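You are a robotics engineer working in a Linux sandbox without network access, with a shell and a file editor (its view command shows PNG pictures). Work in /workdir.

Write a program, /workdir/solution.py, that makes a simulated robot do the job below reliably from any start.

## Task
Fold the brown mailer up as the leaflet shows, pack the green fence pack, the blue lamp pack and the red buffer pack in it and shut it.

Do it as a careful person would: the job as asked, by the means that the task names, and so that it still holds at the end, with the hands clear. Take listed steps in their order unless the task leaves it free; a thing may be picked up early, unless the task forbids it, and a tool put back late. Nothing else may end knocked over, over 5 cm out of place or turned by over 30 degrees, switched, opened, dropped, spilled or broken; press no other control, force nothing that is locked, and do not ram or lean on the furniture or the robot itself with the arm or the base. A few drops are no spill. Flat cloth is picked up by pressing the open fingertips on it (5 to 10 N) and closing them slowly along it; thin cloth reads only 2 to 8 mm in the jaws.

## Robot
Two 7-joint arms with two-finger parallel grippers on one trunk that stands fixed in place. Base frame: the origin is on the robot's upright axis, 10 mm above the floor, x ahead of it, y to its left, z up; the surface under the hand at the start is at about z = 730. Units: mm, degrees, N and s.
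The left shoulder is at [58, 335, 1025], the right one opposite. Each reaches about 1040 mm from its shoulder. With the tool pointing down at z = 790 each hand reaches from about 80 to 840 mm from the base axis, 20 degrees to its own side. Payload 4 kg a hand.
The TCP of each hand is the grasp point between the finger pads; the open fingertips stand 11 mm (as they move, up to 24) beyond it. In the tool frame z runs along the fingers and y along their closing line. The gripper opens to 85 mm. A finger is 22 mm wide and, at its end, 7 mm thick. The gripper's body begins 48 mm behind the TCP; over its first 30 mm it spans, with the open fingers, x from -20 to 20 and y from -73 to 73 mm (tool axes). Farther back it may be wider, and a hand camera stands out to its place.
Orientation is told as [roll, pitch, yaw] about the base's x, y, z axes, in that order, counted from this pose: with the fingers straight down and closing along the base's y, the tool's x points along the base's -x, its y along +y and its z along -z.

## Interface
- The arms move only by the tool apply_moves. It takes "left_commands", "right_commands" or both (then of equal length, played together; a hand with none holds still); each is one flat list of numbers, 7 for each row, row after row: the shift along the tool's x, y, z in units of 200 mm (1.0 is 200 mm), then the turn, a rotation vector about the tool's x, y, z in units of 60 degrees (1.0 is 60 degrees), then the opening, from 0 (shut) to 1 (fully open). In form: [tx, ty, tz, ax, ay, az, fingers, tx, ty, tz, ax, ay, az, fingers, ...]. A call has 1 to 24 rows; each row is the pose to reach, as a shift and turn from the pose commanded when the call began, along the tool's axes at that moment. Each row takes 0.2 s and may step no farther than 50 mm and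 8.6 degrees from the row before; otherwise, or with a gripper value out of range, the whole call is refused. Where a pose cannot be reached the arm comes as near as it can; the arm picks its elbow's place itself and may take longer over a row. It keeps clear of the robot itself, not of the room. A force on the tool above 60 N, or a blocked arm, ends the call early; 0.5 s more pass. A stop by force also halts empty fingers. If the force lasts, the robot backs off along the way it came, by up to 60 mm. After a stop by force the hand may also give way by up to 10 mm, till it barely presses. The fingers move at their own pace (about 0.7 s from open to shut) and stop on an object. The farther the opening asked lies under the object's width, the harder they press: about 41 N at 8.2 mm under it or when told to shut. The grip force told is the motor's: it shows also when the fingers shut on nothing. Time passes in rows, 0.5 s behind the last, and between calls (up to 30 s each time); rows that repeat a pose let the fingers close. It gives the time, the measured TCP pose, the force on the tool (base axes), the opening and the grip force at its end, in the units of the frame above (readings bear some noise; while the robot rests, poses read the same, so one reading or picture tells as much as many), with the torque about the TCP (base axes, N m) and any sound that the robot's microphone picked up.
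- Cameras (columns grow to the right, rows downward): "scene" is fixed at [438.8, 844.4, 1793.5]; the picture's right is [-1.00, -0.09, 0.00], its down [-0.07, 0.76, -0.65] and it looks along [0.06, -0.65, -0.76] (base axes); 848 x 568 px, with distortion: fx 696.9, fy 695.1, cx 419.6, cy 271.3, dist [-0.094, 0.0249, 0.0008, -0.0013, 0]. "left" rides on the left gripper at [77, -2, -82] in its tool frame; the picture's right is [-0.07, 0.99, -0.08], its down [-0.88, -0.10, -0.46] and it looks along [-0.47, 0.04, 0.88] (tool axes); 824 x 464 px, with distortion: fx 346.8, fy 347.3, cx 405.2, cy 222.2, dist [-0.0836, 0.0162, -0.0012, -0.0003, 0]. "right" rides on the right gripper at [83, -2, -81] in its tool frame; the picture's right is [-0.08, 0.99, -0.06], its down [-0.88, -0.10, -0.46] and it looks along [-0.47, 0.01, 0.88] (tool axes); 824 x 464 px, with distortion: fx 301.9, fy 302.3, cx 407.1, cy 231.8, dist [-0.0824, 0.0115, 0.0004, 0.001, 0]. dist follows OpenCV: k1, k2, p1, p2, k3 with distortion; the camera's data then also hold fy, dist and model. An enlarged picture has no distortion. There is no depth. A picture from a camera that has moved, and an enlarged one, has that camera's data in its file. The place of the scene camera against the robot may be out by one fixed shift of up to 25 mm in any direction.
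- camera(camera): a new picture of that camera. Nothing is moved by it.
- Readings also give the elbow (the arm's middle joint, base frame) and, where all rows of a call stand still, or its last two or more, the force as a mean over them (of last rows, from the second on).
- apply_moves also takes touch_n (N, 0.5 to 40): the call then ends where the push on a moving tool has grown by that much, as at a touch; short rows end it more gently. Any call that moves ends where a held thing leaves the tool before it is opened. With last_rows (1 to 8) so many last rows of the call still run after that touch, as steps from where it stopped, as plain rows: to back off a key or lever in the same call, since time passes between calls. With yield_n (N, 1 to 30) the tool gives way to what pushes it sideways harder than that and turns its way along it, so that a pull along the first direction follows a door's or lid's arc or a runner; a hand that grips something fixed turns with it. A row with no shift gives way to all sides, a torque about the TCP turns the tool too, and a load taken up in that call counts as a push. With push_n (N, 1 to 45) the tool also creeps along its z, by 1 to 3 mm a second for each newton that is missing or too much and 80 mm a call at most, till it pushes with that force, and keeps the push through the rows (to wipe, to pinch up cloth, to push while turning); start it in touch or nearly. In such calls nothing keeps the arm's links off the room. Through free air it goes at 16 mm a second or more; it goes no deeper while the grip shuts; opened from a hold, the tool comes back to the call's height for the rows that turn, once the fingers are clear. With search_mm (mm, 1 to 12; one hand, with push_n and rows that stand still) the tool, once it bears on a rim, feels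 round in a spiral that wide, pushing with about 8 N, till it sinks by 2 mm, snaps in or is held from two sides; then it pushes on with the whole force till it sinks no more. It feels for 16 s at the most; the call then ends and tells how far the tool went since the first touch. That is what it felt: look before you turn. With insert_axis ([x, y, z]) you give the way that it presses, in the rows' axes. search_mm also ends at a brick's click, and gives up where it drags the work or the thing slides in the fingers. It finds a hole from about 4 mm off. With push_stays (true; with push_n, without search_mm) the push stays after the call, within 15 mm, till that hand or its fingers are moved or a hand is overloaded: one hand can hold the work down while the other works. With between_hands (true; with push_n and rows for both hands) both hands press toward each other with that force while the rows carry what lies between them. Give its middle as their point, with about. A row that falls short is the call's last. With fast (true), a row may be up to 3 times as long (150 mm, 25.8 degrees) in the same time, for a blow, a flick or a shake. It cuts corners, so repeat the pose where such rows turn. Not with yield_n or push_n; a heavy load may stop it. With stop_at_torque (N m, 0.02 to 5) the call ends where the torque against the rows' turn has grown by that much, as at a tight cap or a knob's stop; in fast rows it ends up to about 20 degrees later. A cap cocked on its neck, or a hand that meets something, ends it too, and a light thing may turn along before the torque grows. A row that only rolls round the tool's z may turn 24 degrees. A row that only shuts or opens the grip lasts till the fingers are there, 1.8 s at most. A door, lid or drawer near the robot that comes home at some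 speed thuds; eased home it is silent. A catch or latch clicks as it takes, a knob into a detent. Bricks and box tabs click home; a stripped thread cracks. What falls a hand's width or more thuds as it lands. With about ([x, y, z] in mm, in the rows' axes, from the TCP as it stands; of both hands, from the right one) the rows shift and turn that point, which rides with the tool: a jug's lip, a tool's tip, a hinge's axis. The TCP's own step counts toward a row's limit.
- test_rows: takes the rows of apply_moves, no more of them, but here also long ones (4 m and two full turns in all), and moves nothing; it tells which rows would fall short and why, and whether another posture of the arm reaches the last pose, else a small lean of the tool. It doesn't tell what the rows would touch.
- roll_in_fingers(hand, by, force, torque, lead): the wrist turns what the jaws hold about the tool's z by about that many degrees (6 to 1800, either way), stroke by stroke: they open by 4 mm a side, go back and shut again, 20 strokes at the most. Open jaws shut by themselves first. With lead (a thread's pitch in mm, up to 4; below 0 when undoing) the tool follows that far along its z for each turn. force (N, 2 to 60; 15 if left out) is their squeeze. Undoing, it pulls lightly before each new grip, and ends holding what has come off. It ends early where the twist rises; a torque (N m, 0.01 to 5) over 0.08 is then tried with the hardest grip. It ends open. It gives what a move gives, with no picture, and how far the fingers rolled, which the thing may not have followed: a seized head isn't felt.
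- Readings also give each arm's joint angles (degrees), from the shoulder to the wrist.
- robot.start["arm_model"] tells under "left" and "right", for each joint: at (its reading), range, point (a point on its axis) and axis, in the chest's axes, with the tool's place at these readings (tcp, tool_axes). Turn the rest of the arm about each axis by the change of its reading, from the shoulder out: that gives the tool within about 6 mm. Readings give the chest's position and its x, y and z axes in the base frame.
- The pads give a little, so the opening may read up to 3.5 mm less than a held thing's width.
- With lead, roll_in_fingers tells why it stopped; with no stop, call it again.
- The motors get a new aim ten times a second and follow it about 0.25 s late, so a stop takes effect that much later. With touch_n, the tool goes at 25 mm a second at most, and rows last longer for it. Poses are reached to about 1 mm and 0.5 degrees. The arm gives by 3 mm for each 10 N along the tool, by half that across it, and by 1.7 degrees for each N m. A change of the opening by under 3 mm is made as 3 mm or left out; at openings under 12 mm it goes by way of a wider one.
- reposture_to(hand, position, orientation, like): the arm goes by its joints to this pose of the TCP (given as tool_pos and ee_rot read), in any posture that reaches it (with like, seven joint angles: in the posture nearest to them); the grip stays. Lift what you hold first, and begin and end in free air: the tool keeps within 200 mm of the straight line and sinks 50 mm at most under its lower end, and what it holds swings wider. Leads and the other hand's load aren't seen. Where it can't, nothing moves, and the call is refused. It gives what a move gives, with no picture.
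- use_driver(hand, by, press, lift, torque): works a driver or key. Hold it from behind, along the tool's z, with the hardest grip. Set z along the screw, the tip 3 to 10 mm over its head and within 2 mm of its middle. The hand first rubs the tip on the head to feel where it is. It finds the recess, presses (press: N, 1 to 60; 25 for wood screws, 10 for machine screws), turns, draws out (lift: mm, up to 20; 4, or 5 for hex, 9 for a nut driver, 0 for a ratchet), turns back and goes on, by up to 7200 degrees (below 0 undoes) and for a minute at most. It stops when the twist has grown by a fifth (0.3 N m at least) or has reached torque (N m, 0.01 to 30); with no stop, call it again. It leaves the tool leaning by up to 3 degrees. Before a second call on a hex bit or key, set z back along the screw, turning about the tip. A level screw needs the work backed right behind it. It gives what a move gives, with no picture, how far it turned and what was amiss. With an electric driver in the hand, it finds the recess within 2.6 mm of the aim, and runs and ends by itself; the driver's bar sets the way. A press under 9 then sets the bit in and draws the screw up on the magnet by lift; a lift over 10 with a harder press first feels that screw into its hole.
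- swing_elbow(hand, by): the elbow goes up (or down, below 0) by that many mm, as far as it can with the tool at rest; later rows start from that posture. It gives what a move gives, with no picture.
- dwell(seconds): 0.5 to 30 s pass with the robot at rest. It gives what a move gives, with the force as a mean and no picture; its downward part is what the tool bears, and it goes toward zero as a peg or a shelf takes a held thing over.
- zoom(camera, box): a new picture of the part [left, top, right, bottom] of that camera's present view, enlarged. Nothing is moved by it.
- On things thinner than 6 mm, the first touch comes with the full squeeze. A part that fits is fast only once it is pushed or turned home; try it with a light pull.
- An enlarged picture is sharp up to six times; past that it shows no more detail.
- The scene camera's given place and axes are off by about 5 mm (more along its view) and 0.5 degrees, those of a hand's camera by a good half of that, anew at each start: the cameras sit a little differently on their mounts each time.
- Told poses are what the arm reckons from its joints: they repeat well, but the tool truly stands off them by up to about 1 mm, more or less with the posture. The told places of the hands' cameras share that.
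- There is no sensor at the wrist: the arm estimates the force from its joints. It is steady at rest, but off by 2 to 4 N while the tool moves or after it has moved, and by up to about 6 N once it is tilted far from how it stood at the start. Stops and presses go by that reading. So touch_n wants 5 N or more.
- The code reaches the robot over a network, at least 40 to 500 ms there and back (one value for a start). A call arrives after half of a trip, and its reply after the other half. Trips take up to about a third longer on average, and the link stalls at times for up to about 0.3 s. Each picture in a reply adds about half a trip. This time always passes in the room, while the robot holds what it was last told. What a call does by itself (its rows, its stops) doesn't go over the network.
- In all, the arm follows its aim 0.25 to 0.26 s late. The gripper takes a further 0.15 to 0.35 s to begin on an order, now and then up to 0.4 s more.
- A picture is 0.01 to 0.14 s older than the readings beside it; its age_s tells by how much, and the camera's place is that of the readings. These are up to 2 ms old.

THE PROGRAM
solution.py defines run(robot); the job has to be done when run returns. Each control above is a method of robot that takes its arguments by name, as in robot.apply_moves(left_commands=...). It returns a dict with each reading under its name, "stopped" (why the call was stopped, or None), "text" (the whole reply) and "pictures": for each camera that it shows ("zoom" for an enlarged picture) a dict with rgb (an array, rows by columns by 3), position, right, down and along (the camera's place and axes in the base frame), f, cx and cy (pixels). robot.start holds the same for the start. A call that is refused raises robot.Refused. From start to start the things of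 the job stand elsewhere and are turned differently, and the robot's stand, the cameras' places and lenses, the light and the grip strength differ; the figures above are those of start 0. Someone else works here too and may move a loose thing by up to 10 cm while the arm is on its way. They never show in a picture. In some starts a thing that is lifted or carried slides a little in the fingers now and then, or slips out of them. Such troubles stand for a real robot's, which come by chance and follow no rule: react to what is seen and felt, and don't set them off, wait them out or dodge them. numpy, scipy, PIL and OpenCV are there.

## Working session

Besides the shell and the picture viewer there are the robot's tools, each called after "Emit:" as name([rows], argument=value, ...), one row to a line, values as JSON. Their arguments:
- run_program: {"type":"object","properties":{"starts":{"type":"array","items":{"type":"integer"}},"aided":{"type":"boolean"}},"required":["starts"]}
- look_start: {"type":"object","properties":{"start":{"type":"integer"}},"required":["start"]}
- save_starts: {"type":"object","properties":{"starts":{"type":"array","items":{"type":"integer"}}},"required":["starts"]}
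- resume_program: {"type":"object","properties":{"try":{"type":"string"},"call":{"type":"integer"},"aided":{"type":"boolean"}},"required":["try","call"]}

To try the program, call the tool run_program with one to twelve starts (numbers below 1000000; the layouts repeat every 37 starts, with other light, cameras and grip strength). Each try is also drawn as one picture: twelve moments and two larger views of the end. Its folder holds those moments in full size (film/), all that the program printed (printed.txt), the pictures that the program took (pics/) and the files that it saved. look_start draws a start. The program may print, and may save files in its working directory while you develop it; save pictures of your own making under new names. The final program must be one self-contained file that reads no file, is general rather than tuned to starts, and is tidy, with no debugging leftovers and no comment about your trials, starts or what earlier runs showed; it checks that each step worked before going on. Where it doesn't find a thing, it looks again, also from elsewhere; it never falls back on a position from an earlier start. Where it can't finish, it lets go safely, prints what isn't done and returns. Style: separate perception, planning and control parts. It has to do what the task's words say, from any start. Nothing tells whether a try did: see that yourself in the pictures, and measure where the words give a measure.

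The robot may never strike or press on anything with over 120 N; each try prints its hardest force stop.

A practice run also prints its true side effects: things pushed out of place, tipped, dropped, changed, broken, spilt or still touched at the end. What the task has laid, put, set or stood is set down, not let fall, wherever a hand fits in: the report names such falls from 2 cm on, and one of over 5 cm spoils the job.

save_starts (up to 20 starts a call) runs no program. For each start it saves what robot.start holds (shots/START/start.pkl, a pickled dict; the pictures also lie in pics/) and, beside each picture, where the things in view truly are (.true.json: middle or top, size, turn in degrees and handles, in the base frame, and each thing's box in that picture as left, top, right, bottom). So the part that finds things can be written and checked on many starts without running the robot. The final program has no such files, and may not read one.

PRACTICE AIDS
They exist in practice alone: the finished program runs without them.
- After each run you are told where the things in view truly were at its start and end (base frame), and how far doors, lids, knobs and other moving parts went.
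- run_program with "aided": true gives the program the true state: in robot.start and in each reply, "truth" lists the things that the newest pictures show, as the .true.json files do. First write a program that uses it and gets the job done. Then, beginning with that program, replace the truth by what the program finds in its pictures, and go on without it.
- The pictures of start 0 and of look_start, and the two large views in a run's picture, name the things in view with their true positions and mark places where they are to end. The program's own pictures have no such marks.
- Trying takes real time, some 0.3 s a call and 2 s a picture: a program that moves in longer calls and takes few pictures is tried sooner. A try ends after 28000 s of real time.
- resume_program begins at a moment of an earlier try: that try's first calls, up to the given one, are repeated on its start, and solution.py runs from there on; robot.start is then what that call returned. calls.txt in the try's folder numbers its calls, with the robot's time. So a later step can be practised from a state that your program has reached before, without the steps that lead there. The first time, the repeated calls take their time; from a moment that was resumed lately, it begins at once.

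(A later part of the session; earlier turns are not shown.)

View /workdir/tmp/a.png

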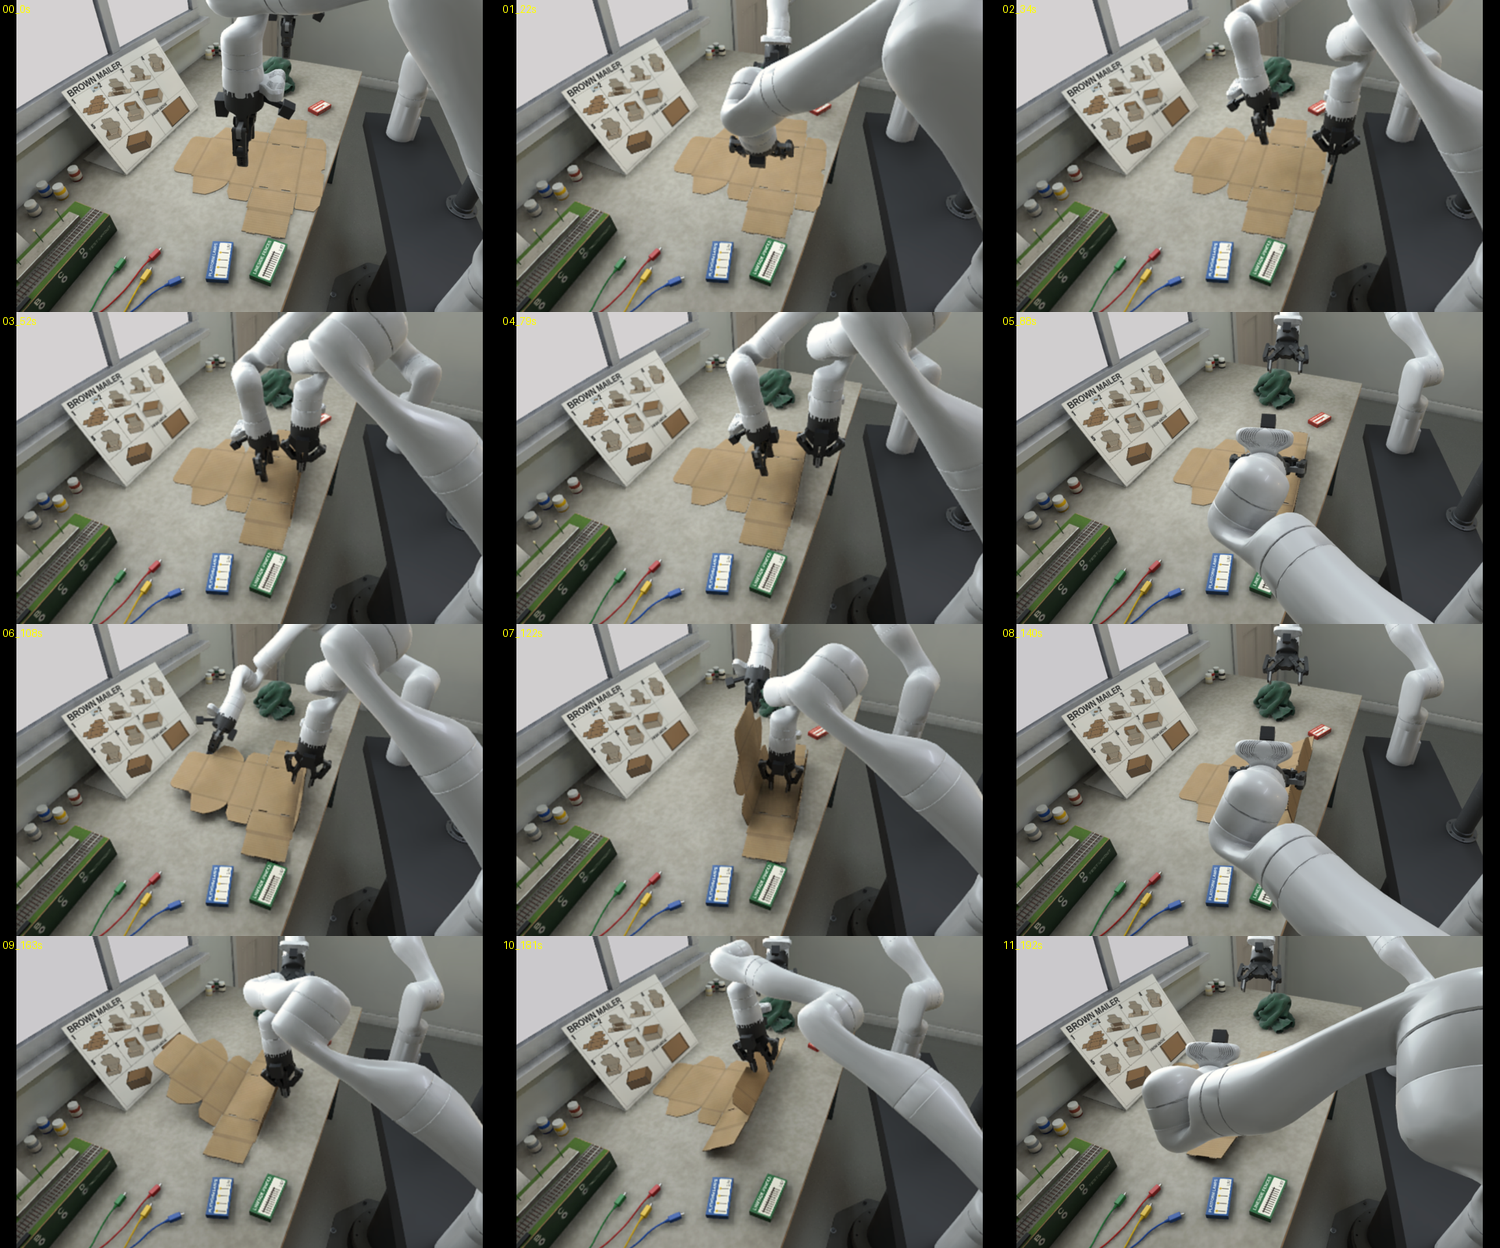

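```bash
cd /workdir && wc -l src/* && cat src/00_head* src/10_perception*
```

```text
  134 src/00_head.py
  251 src/10_perception.py
   89 src/11_perception.py
  541 src/20_planning.py
  126 src/30_control.py
  167 src/40_job.py
 1308 total
"""Fold a roll-end mailer from its flat blank, put three packs in it and shut it.

The file has five parts: geometry, perception, planning, control and the job itself.
Lengths are in mm, angles in degrees and forces in N.

The mailer's frame has its origin on the table under the middle of the floor panel, with u along
the front wall (to the right), v toward the lid and z up.  A side is -1 (left) or +1 (right).
"""
import re
from collections import namedtuple
from functools import lru_cache, partial

import cv2
import numpy as np
from scipy.optimize import least_squares
from scipy.spatial.transform import Rotation

# ======================================================================================
# Geometry
# ======================================================================================

U, V, Z = np.eye(3)
SIDES = (-1, 1)
HAND = {-1: "left", 1: "right"}
WALLS = {"front": -1, "back": 1}
OPEN = 85.0           # full opening of the jaws
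CAMERA = np.array([80, 0, -82])   # about where a hand camera sits in the tool frame
SQUARE = -90          # yaw of a mailer whose front wall faces the robot

CARD = 3.0            # thickness of the card
WALL_TOP = 7.2        # width of the strip on top of a side wall
EAR_INSET = 3.3       # from the side crease in to the ears' creases
WING_INSET = 11.3     # from the side crease in to the wings' creases
LID_SHORT = 3.7       # the lid is this much shorter than the floor is wide
TUCK_SHORT = 6.3      # the tuck flap is this much shorter than the walls are high
EAR_SHORT = 4.3       # an ear ends this far from the middle of its side
PACK_HEIGHT = 16.5    # about how thick a pack is


def sin(degrees):
    return np.sin(np.radians(degrees))


def cos(degrees):
    return np.cos(np.radians(degrees))


def unit(vector):
    return np.asarray(vector, float) / np.linalg.norm(vector)


def rot(axis, degrees):
    """Rotation matrix about a unit axis."""
    return cv2.Rodrigues(np.asarray(axis, float) * np.radians(degrees))[0]


def turn_of(matrix):
    """Rotation vector of a matrix, in degrees."""
    return Rotation.from_matrix(matrix).as_rotvec(degrees=True)


def tip_length(gap):
    """How far the fingertips stand beyond the TCP at this opening."""
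    return np.sqrt(57.15 ** 2 - (0.4875 * gap - 4.9) ** 2) - 32.94


# A hand's TCP, its axes, its opening and the force that its fingertips are to exert there.
Pose = namedtuple("Pose", "p R gap push", defaults=(np.zeros(3),))
Panel = namedtuple("Panel", "parent hinge axis outline")


@lru_cache(maxsize=8)
def blank_panels(length, width, height):
    """The convex panels of the flat blank by name, each after the one it hangs on."""
    a, b, h = length / 2, width / 2, height
    panels = {}

    def add(name, parent, hinge, outward, sideways, corners):
        hinge = np.array([*hinge, CARD / 2])
        outline = np.array([hinge + out * outward + across * sideways for out, across in corners])
        panels[name] = Panel(parent, hinge, np.cross(outward, Z), outline)

    def mirrored(*corners):
        return list(corners) + [(out, -across) for out, across in reversed(corners)]

    wall, lid, deep = a - EAR_INSET, a - WING_INSET, width - LID_SHORT
    tuck, ear, wing = h - TUCK_SHORT, b - EAR_SHORT, h - 9
    add("floor", None, (0, -b), V, U, mirrored((0, a), (width, a)))
    add("front", "floor", (0, -b), -V, U, mirrored((0, wall), (h - 0.5, wall)))
    add("back", "floor", (0, b), V, U, mirrored((0, wall), (h, wall)))
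    add("lid", "back", (0, b + h), V, U, mirrored((0, lid), (deep, lid)))
    add("tuck", "lid", (0, b + h + deep), V, U,
        mirrored((0, lid - 4.2), (tuck - 16.5, lid - 4.9), (tuck - 5, lid - 9.9), (tuck, lid - 21.4)))
    for k, side in HAND.items():
        for name, s in WALLS.items():
            add(f"{side} {name} ear", name, (k * wall, s * b), k * U, s * V,
                [(0, 2), (ear, 2), (ear, h - 18.3), (0.56 * ear, h - 4.6), (0, h - 2.3)])
        add(f"{side} outer", "floor", (k * a, 0), k * U, V, mirrored((0, b + 1.4), (h, b + 1.4)))
        add(f"{side} top", f"{side} outer", (k * (a + h), 0), k * U, V, mirrored((0, b + 1.4), (WALL_TOP, b + 1.4)))
        add(f"{side} inner", f"{side} top", (k * (a + h + WALL_TOP), 0), k * U, V,
            mirrored((0, b - 2.8), (h - 2.3, b - 5.8)))
        add(f"{side} wing", "lid", (k * lid, b + h), k * U, V,
            [(0, 2.4), (0.3 * wing, 0.045 * width), (0.65 * wing, 0.18 * width), (wing, 0.43 * width),
             (wing, 0.74 * width), (0, deep - 5.6)])
    return panels


def ear_keys(k):
    return [f"{HAND[k]} {wall} ear" for wall in WALLS]


def side_keys(k):
    return [f"{HAND[k]} {part}" for part in ("outer", "top", "inner")]


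def flat_mailer(**values):
    """A mailer's state: its place (x, y, z, yaw), its size (L, W, H) and each crease's angle."""
    return {**dict.fromkeys(blank_panels(values["L"], values["W"], values["H"]), 0.0), **values}


def posed_panels(state):
    """The outline and the normal of each panel in the base frame."""
    placed = {None: (rot(Z, state["yaw"]), np.array([state["x"], state["y"], state["z"]]))}
    posed = {}
    for name, panel in blank_panels(state["L"], state["W"], state["H"]).items():
        turn, shift = placed[panel.parent]
        if state[name]:
            fold = rot(panel.axis, state[name])
            turn, shift = turn @ fold, shift + turn @ (panel.hinge - fold @ panel.hinge)
        placed[name] = turn, shift
        posed[name] = panel.outline @ turn.T + shift, turn[:, 2]
    return posed


# ======================================================================================
# Perception
# ======================================================================================

COARSE = 4            # the overlap search works on pictures shrunk by this factor


def chroma(rgb):
    """Warmth (red over blue) and greenness of each pixel, neither of which depends on shade."""
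    red, green, blue = np.moveaxis(np.log(rgb + 4), -1, 0)
    return np.stack([red - blue, green - (red + blue) / 2], -1)


def colour_cast(rgb):
    """The commonest chroma in a wide view, which is that of the grey table and room."""
    smooth = cv2.GaussianBlur(rgb.astype(np.float32), (0, 0), 1.5)
    values = chroma(smooth)[(smooth.min(2) > 50) & (smooth.max(2) < 245)]
    edges = np.linspace(-0.3, 0.3, 61)
    counts = cv2.GaussianBlur(np.histogram2d(*values.T, bins=[edges, edges])[0], (0, 0), 1.5)
    counts *= np.exp(-(edges[:-1, None] / 0.2) ** 2)
    return edges[list(np.unravel_index(counts.argmax(), counts.shape))] + 0.005


def sample(image, pixels):
    """Bilinear samples of an image at a two-dimensional array of pixels; zero outside it."""
    pixels = pixels.astype(np.float32)
    return cv2.remap(image, pixels[..., 0], pixels[..., 1], cv2.INTER_LINEAR)


def mount_keys(hand):
    """Names, in a state, of the shift and turn that correct a hand camera's given place."""
    return [f"{hand} camera {part}" for part in ("x", "y", "z", "rx", "ry", "rz")]


class View:
    """A hand camera's picture, with the parts of it that show card."""

    def __init__(self, hand, picture, cast, tool):
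        self.hand = hand
        self.origin = np.array(picture["position"], float)
        self.axes = np.array([picture["right"], picture["down"], picture["along"]], float).T
        self.focal = np.array([picture["f"], picture.get("fy", picture["f"])])
        self.centre = np.array([picture["cx"], picture["cy"]])
        self.dist = np.array(picture.get("dist", np.zeros(5)), float)
        self.rgb = picture["rgb"].astype(np.float32)
        smooth = cv2.GaussianBlur(self.rgb, (0, 0), 1.0)
        self.warm, self.green = np.moveaxis(chroma(smooth) - cast.astype(np.float32), -1, 0)
        brown = np.abs(self.green - 0.04 * self.warm) < 0.05 + 0.15 * self.warm
        self.card = (np.clip(self.warm / 0.15 - 0.4, 0, 1) * brown).astype(np.float32)
        self.redness = self.rgb[..., 0] - np.float32(np.exp(cast[0])) * self.rgb[..., 2]
        self.clear = self.clear_of_fingers(tool)
        self.votes = cv2.resize((2 * self.card - 1) * self.clear, None, fx=1 / COARSE, fy=1 / COARSE,
                                interpolation=cv2.INTER_AREA)

    def clear_of_fingers(self, tool):
        rows, columns = self.card.shape
        grid = np.stack(np.meshgrid(np.arange(2, columns, 4), np.arange(2, rows, 4)), -1)
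        start, rays = self.rays(grid.reshape(-1, 2), {})
        start, rays = (start - tool.p) @ tool.R, rays @ tool.R
        hidden = np.zeros(len(rays), bool)
        for x in (-13, -5, 5, 13, 22):
            _, y, z = (start + rays * (x - start[0]) / np.minimum(rays[:, :1], -1e-6)).T
            back, out = tip_length(tool.gap) - z, np.abs(y) - tool.gap / 2
            hidden |= (back > (35 if x > 13 else -3)) & (out > np.minimum(-3, 33 - back)) & (out < 14 + 0.4 * back)
        clear = (~hidden).reshape(grid.shape[:2]).astype(np.float32)
        return cv2.resize(clear, (columns, rows), interpolation=cv2.INTER_NEAREST)

    def place(self, state):
        mount = np.array([state.get(key, 0.0) for key in mount_keys(self.hand)])
        return self.origin + self.axes @ mount[:3], self.axes @ rot(mount[3:], 1)

    def project(self, points, state):
        origin, axes = self.place(state)
        local = (points - origin) @ axes
        x, y = np.moveaxis(local[..., :2] / np.maximum(local[..., 2:], 10), -1, 0)
        k1, k2, p1, p2, k3 = self.dist
        r2 = np.minimum(x * x + y * y, 4)
        radial = 1 + r2 * (k1 + r2 * (k2 + r2 * k3)) + 2 * (p1 * y + p2 * x)
        return self.centre + self.focal * np.stack([x * radial + p2 * r2, y * radial + p1 * r2], -1)

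    def rays(self, pixels, state):
        origin, axes = self.place(state)
        flat = (np.asarray(pixels, float) - self.centre) / self.focal
        flat = cv2.undistortPoints(flat[:, None], np.eye(3), self.dist)[:, 0]
        return origin, np.c_[flat, np.ones(len(flat))] @ axes.T

    def on_level(self, pixels, z, state):
        """Where the rays of these pixels meet the level plane at height z."""
        origin, rays = self.rays(pixels, state)
        return origin + rays * (z - origin[2]) / np.minimum(rays[:, 2:], -1e-3)


def slab_corners(view, posed):
    """Corners of all panels as slabs: the face that the camera sees and the lit part of the cut edge."""
    corners = []
    for outline, normal in posed.values():
        toward = normal * np.sign((view.origin - outline[0]) @ normal)
        corners += [outline + toward * CARD / 2, outline + toward * CARD * 0.2]
    return np.concatenate(corners)


def panel_hulls(view, state, posed):
    """Pixels of the slabs' corners and, for each panel, the indices of those that outline it."""
    pixels = view.project(slab_corners(view, posed), state)
    hulls, first = [], 0
    for outline, _ in posed.values():
        own = pixels[first:first + 2 * len(outline)].astype(np.float32)
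        hulls.append(first + cv2.convexHull(own, returnPoints=False).ravel())
        first += len(own)
    return pixels, hulls


def overlap(state, views):
    """Card pixels less other pixels that the mailer would cover in this state."""
    posed, total = posed_panels(state), 0.0
    for view in views:
        pixels, hulls = panel_hulls(view, state, posed)
        pixels = np.round(((pixels + 0.5) / COARSE - 0.5) * 16).astype(np.int32)
        mask = np.zeros(view.votes.shape, np.uint8)
        for hull in hulls:
            cv2.fillConvexPoly(mask, pixels[hull], 1, shift=4)
        total += view.votes[mask > 0].sum()
    return total


def climb(state, views, steps, levels=4):
    """Coarse pattern search for the best overlap; steps gives the first stride of each free value."""
    best = overlap(state, views)
    for level in range(levels):
        for _ in range(12):
            before = best
            for key, step in steps.items():
                for sign in SIDES:
                    trial = {**state, key: state[key] + sign * step / 2 ** level}
                    score = overlap(trial, views)
                    if score > best:
                        state, best = trial, score
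                        break
            if best == before:
                break
    return state


Edges = namedtuple("Edges", "panel first second share pixel normal")


def visible_edges(view, state, against_card=False):
    """Points along the panels' outlines that stand against the room, or also against farther card."""
    posed = posed_panels(state)
    pixels, hulls = panel_hulls(view, state, posed)
    first, second = np.concatenate(hulls), np.concatenate([np.roll(hull, -1) for hull in hulls])
    owner = np.repeat(np.arange(len(hulls)), [len(hull) for hull in hulls])
    along = pixels[second] - pixels[first]
    length = np.linalg.norm(along, axis=1) + 1e-9
    normal = along[:, ::-1] * [1, -1] / length[:, None]
    counts = np.minimum(length // 5, 60).astype(int)
    edge = np.repeat(np.arange(len(first)), counts)
    share = np.concatenate([(np.arange(count) + 0.5) / max(count, 1) for count in counts])[:, None]
    edges = Edges(owner[edge], first[edge], second[edge], share, pixels[first[edge]] + share * along[edge], normal[edge])

    starts = np.searchsorted(owner, np.arange(len(hulls)))
    covered = np.zeros((len(edge), len(hulls)), bool)
    for out in (1.5, 5):
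        beyond = (edges.pixel + out * edges.normal) @ normal.T - (pixels[first] * normal).sum(1)
        covered |= np.maximum.reduceat(beyond, starts, axis=1) < 0
    if against_card:
        sight = edge_points(view, posed, edges) - view.origin
        distance = np.linalg.norm(sight, axis=1)
        for index, (outline, facing) in enumerate(posed.values()):
            reach = (outline[0] - view.origin) @ facing / (sight @ facing + 1e-9)
            covered[:, index] &= (reach - 1) * distance < 8
    keep = ~covered.any(1) & (sample(view.clear, edges.pixel[None])[0] > 0.99)
    return Edges(*(field[keep] for field in edges))


def edge_points(view, posed, edges):
    corners = slab_corners(view, posed)
    return corners[edges.first] * (1 - edges.share) + corners[edges.second] * edges.share


def edge_offsets(view, edges, reach):
    """How many pixels outward of each point the card really ends; NaN where no end is found."""
    if not len(edges.pixel):
        return np.zeros(0)
    steps = np.arange(-reach - 4, reach + 5)
    lines = edges.pixel[:, None] + steps[:, None] * edges.normal[:, None]
    card, clear, redness = (np.lib.stride_tricks.sliding_window_view(sample(image, lines), 9, axis=1)
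                            for image in (view.card, view.clear, view.redness))
    drop = (card[..., :4].mean(2) - card[..., 5:].mean(2)) * (clear.min(2) > 0.99)
    rows, best = np.arange(len(lines)), (drop - 0.25 * np.abs(steps[4:-4]) / (reach + 4)).argmax(1)
    profile = redness[rows, best]
    inside, outside = profile[:, :2].mean(1), profile[:, -2:].mean(1)
    filled = (profile[:, 2:-2].sum(1) - 5 * outside) / np.maximum(inside - outside, 1)
    found = (drop[rows, best] > 0.55) & (np.abs(filled - 2.5) < 2.5)
    return np.where(found, best - reach + filled - 2.5, np.nan)


def refine(state, views, spreads, prior=None, reaches=(10, 5, 3, 3)):
    """Fit the values named in spreads to the card's outline; a spread is how far its value may be off."""
    keys, spread = list(spreads), np.array(list(spreads.values()), float)
    expected = np.array([(prior or state)[key] for key in keys])
    for reach in reaches:
        matches = []
        for view in views:
            edges = visible_edges(view, state)
            matches.append((view, edges, edge_offsets(view, edges, reach)))

        def misfit(trial):
            posed = posed_panels(trial)
            errors = np.concatenate([
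                ((view.project(edge_points(view, posed, edges), trial) - edges.pixel) * edges.normal).sum(1) - offsets
                for view, edges, offsets in matches])
            return errors[np.isfinite(errors)]

        errors = misfit(state)
        slopes = np.stack([(misfit({**state, key: state[key] + 0.01}) - errors) / 0.01 for key in keys], 1)
        values, change = np.array([state[key] for key in keys]), np.zeros(len(keys))
        for scale in np.geomspace(reach / 2, max(reach / 8, 0.6), 5):
            weighted = slopes.T / (1 + ((errors + slopes @ change) / scale) ** 2)
            change = np.linalg.solve(weighted @ slopes + np.diag(4 / spread ** 2),
                                     4 * (expected - values) / spread ** 2 - weighted @ errors)
        state = {**state, **dict(zip(keys, values + change))}
    return state


def support(state, views, panels=None):
    """The share of the outline (of these panels) at which the pictures really show the card's end."""
    names, hits = np.array(list(posed_panels(state))), []
    for view in views:
        edges = visible_edges(view, state)
        close = np.abs(edge_offsets(view, edges, 3)) < 2.5
        hits += list(close if panels is None else close[np.isin(names[edges.panel], panels)])
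    return sum(hits) / (len(hits) + 1)


def find_blank(state, views):
    """Rough place of the flat blank from nothing but its height and about its size."""
    seeds = []
    for view in views:
        count, labels, stats, _ = cv2.connectedComponentsWithStats((view.votes > 0.5).astype(np.uint8))
        for label in 1 + np.argsort(-stats[1:count, cv2.CC_STAT_AREA])[:2]:
            pixels = (np.argwhere(labels == label)[:, ::-1] + 0.5) * COARSE
            middle = np.percentile(view.on_level(pixels, state["z"], state), [3, 97], axis=0).mean(0)
            for yaw in range(-180, 180, 20):
                x, y, _ = middle - rot(Z, yaw) @ V * 80
                seeds.append({**state, "x": x, "y": y, "yaw": yaw})
    seeds.sort(key=lambda seed: -overlap(seed, views))
    found = [climb(seed, views, {"x": 32, "y": 32, "yaw": 12}, levels=3) for seed in seeds[:8]]
    return max(found, key=lambda one: overlap(one, views), default=None)
```

```bash
cd /workdir && cat src/11_perception*
```

```text
def measure_blank(state, views):
    """Place and size of the flat blank, and with them the errors in the cameras' given places."""
    spreads = {"x": 50, "y": 50, "z": 10, "yaw": 20, "L": 12, "W": 8, "H": 8}
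    state = refine(state, views, spreads, reaches=(20, 12, 8))
    for hand in HAND.values():
        spreads.update(zip(mount_keys(hand), (3, 3, 5, 0.3, 0.3, 0.3)))
        state.update(dict.fromkeys(mount_keys(hand), 0.0))
    return refine(state, views, spreads)


def track(before, expected, views):
    """The mailer's state after a step that should have led to the expected values."""
    prior = {**before, **expected}
    folds = [key for key in expected if key not in PLACE and "ear" not in key]
    state = max((climb(one, views, PLACE, levels=3) for one in (prior, before)), key=lambda one: overlap(one, views))
    state = climb(state, views, {**PLACE, **dict.fromkeys(folds, 16)}, levels=3)
    spreads = {**PLACE, **dict.fromkeys(folds, 15)}
    spreads.update({key: 6 for key in posed_panels(state) if state[key] and key not in folds and "ear" not in key})
    return refine(state, views, spreads, prior)


PLACE = {"x": 8, "y": 8, "yaw": 4}
PACK_COLOURS = {"green": (-0.3, 0.42), "blue": (-0.95, -0.05), "red": (0.8, -0.3)}
Pack = namedtuple("Pack", "x y yaw length width height")


def pack_corners(pack, level):
    cube = np.array([[x, y, z] for z in (0, 1) for x, y in ((-0.5, -0.5), (0.5, -0.5), (0.5, 0.5), (-0.5, 0.5))])
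    return cube * pack[3:] @ rot(Z, pack.yaw).T + [pack.x, pack.y, level]


def colour_mask(view, colour):
    """The pixels of a pack's colour; glare makes them both brighter and paler."""
    hue = np.array(PACK_COLOURS[colour])
    along = (view.warm * hue[0] + view.green * hue[1]) / (hue @ hue)
    across = (view.green * hue[0] - view.warm * hue[1]) / (hue @ hue)
    glare = np.clip(view.rgb.min(2) / 90, 1, 2)
    return ((along * glare > 0.33) & (np.abs(across) < 0.45 * along) & (view.card < 0.5)).astype(np.uint8)


def colour_blobs(view, colour, level):
    """Outlines of the patches of a pack's colour, with their labels filled in and thin things left out."""
    mask = cv2.morphologyEx(colour_mask(view, colour), cv2.MORPH_CLOSE, np.ones((5, 5)))
    cv2.drawContours(mask, cv2.findContours(mask, cv2.RETR_EXTERNAL, cv2.CHAIN_APPROX_NONE)[0], -1, 1, cv2.FILLED)
    thin = int(12 * view.focal[0] / (view.origin[2] - level)) * 2 + 1
    body = cv2.morphologyEx(mask, cv2.MORPH_OPEN, cv2.getStructuringElement(cv2.MORPH_ELLIPSE, (thin, thin)))
    mask &= cv2.dilate(body, np.ones((5, 5)))
    return [outline[:, 0] for outline in cv2.findContours(mask, cv2.RETR_EXTERNAL, cv2.CHAIN_APPROX_NONE)[0]]


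def fit_pack(view, outline, level, state):
    """The flat cuboid whose picture has this outline, and the share of the outline that it explains."""
    (x, y), sides, yaw = cv2.minAreaRect(view.on_level(outline, level + 10, state)[:, :2].astype(np.float32))

    def misfit(values):
        pixels = view.project(pack_corners(Pack(*values), level), state)
        hull = pixels[cv2.convexHull(pixels.astype(np.float32), returnPoints=False).ravel()]
        normals = (np.roll(hull, -1, 0) - hull)[:, ::-1] * [1, -1]
        normals /= np.linalg.norm(normals, axis=1, keepdims=True) + 1e-9
        return np.r_[(outline @ normals.T - (hull * normals).sum(1)).max(1), 3 * (values[5] - PACK_HEIGHT)]

    guess = [x, y, yaw + 90 * (sides[0] < sides[1]), max(sides), min(sides), PACK_HEIGHT]
    fit = least_squares(misfit, guess, loss="soft_l1", max_nfev=30)
    return Pack(*fit.x), np.mean(np.abs(fit.fun) < 2)


def find_pack(views, colour, state, least_share):
    """The pack of this colour that lies on the table in these views, or None."""
    fits = [fit_pack(view, outline, state["z"], state) for view in views for outline in colour_blobs(view, colour, state["z"])]
    fits = [(share, pack) for pack, share in fits if share > least_share and 62 < pack.length < 135 and 35 < pack.width < 65]
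    return max(fits, default=(0, None))[1]


def in_tray(colour, state, views, below):
    """Whether a pack's colour shows in the tray, on top of so many packs."""
    u, v = np.meshgrid(np.arange(12, state["L"] - 12, 2) - state["L"] / 2, np.arange(4, state["W"] - 4, 2) - state["W"] / 2)
    grid = np.stack([u, v, np.full(u.shape, CARD + (below + 1) * PACK_HEIGHT)], -1)
    grid = grid @ rot(Z, state["yaw"]).T + [state["x"], state["y"], state["z"]]
    return any(4 * sample(colour_mask(view, colour), view.project(grid, state)).sum() > 600 for view in views)


def clutter(view, state):
    """Points (x, y) of the table on which coloured things other than card lie."""
    coloured = (np.hypot(view.warm, 2 * view.green) > 0.55) & (view.card < 0.5) & (view.rgb.max(2) > 50)
    coloured = cv2.morphologyEx((coloured * view.clear).astype(np.uint8), cv2.MORPH_OPEN, np.ones((3, 3)))
    pixels = np.argwhere(coloured[::2, ::2])[:, ::-1] * 2
    return view.on_level(pixels, state["z"] + 10, state)[:, :2] if len(pixels) else np.zeros((0, 2))
```

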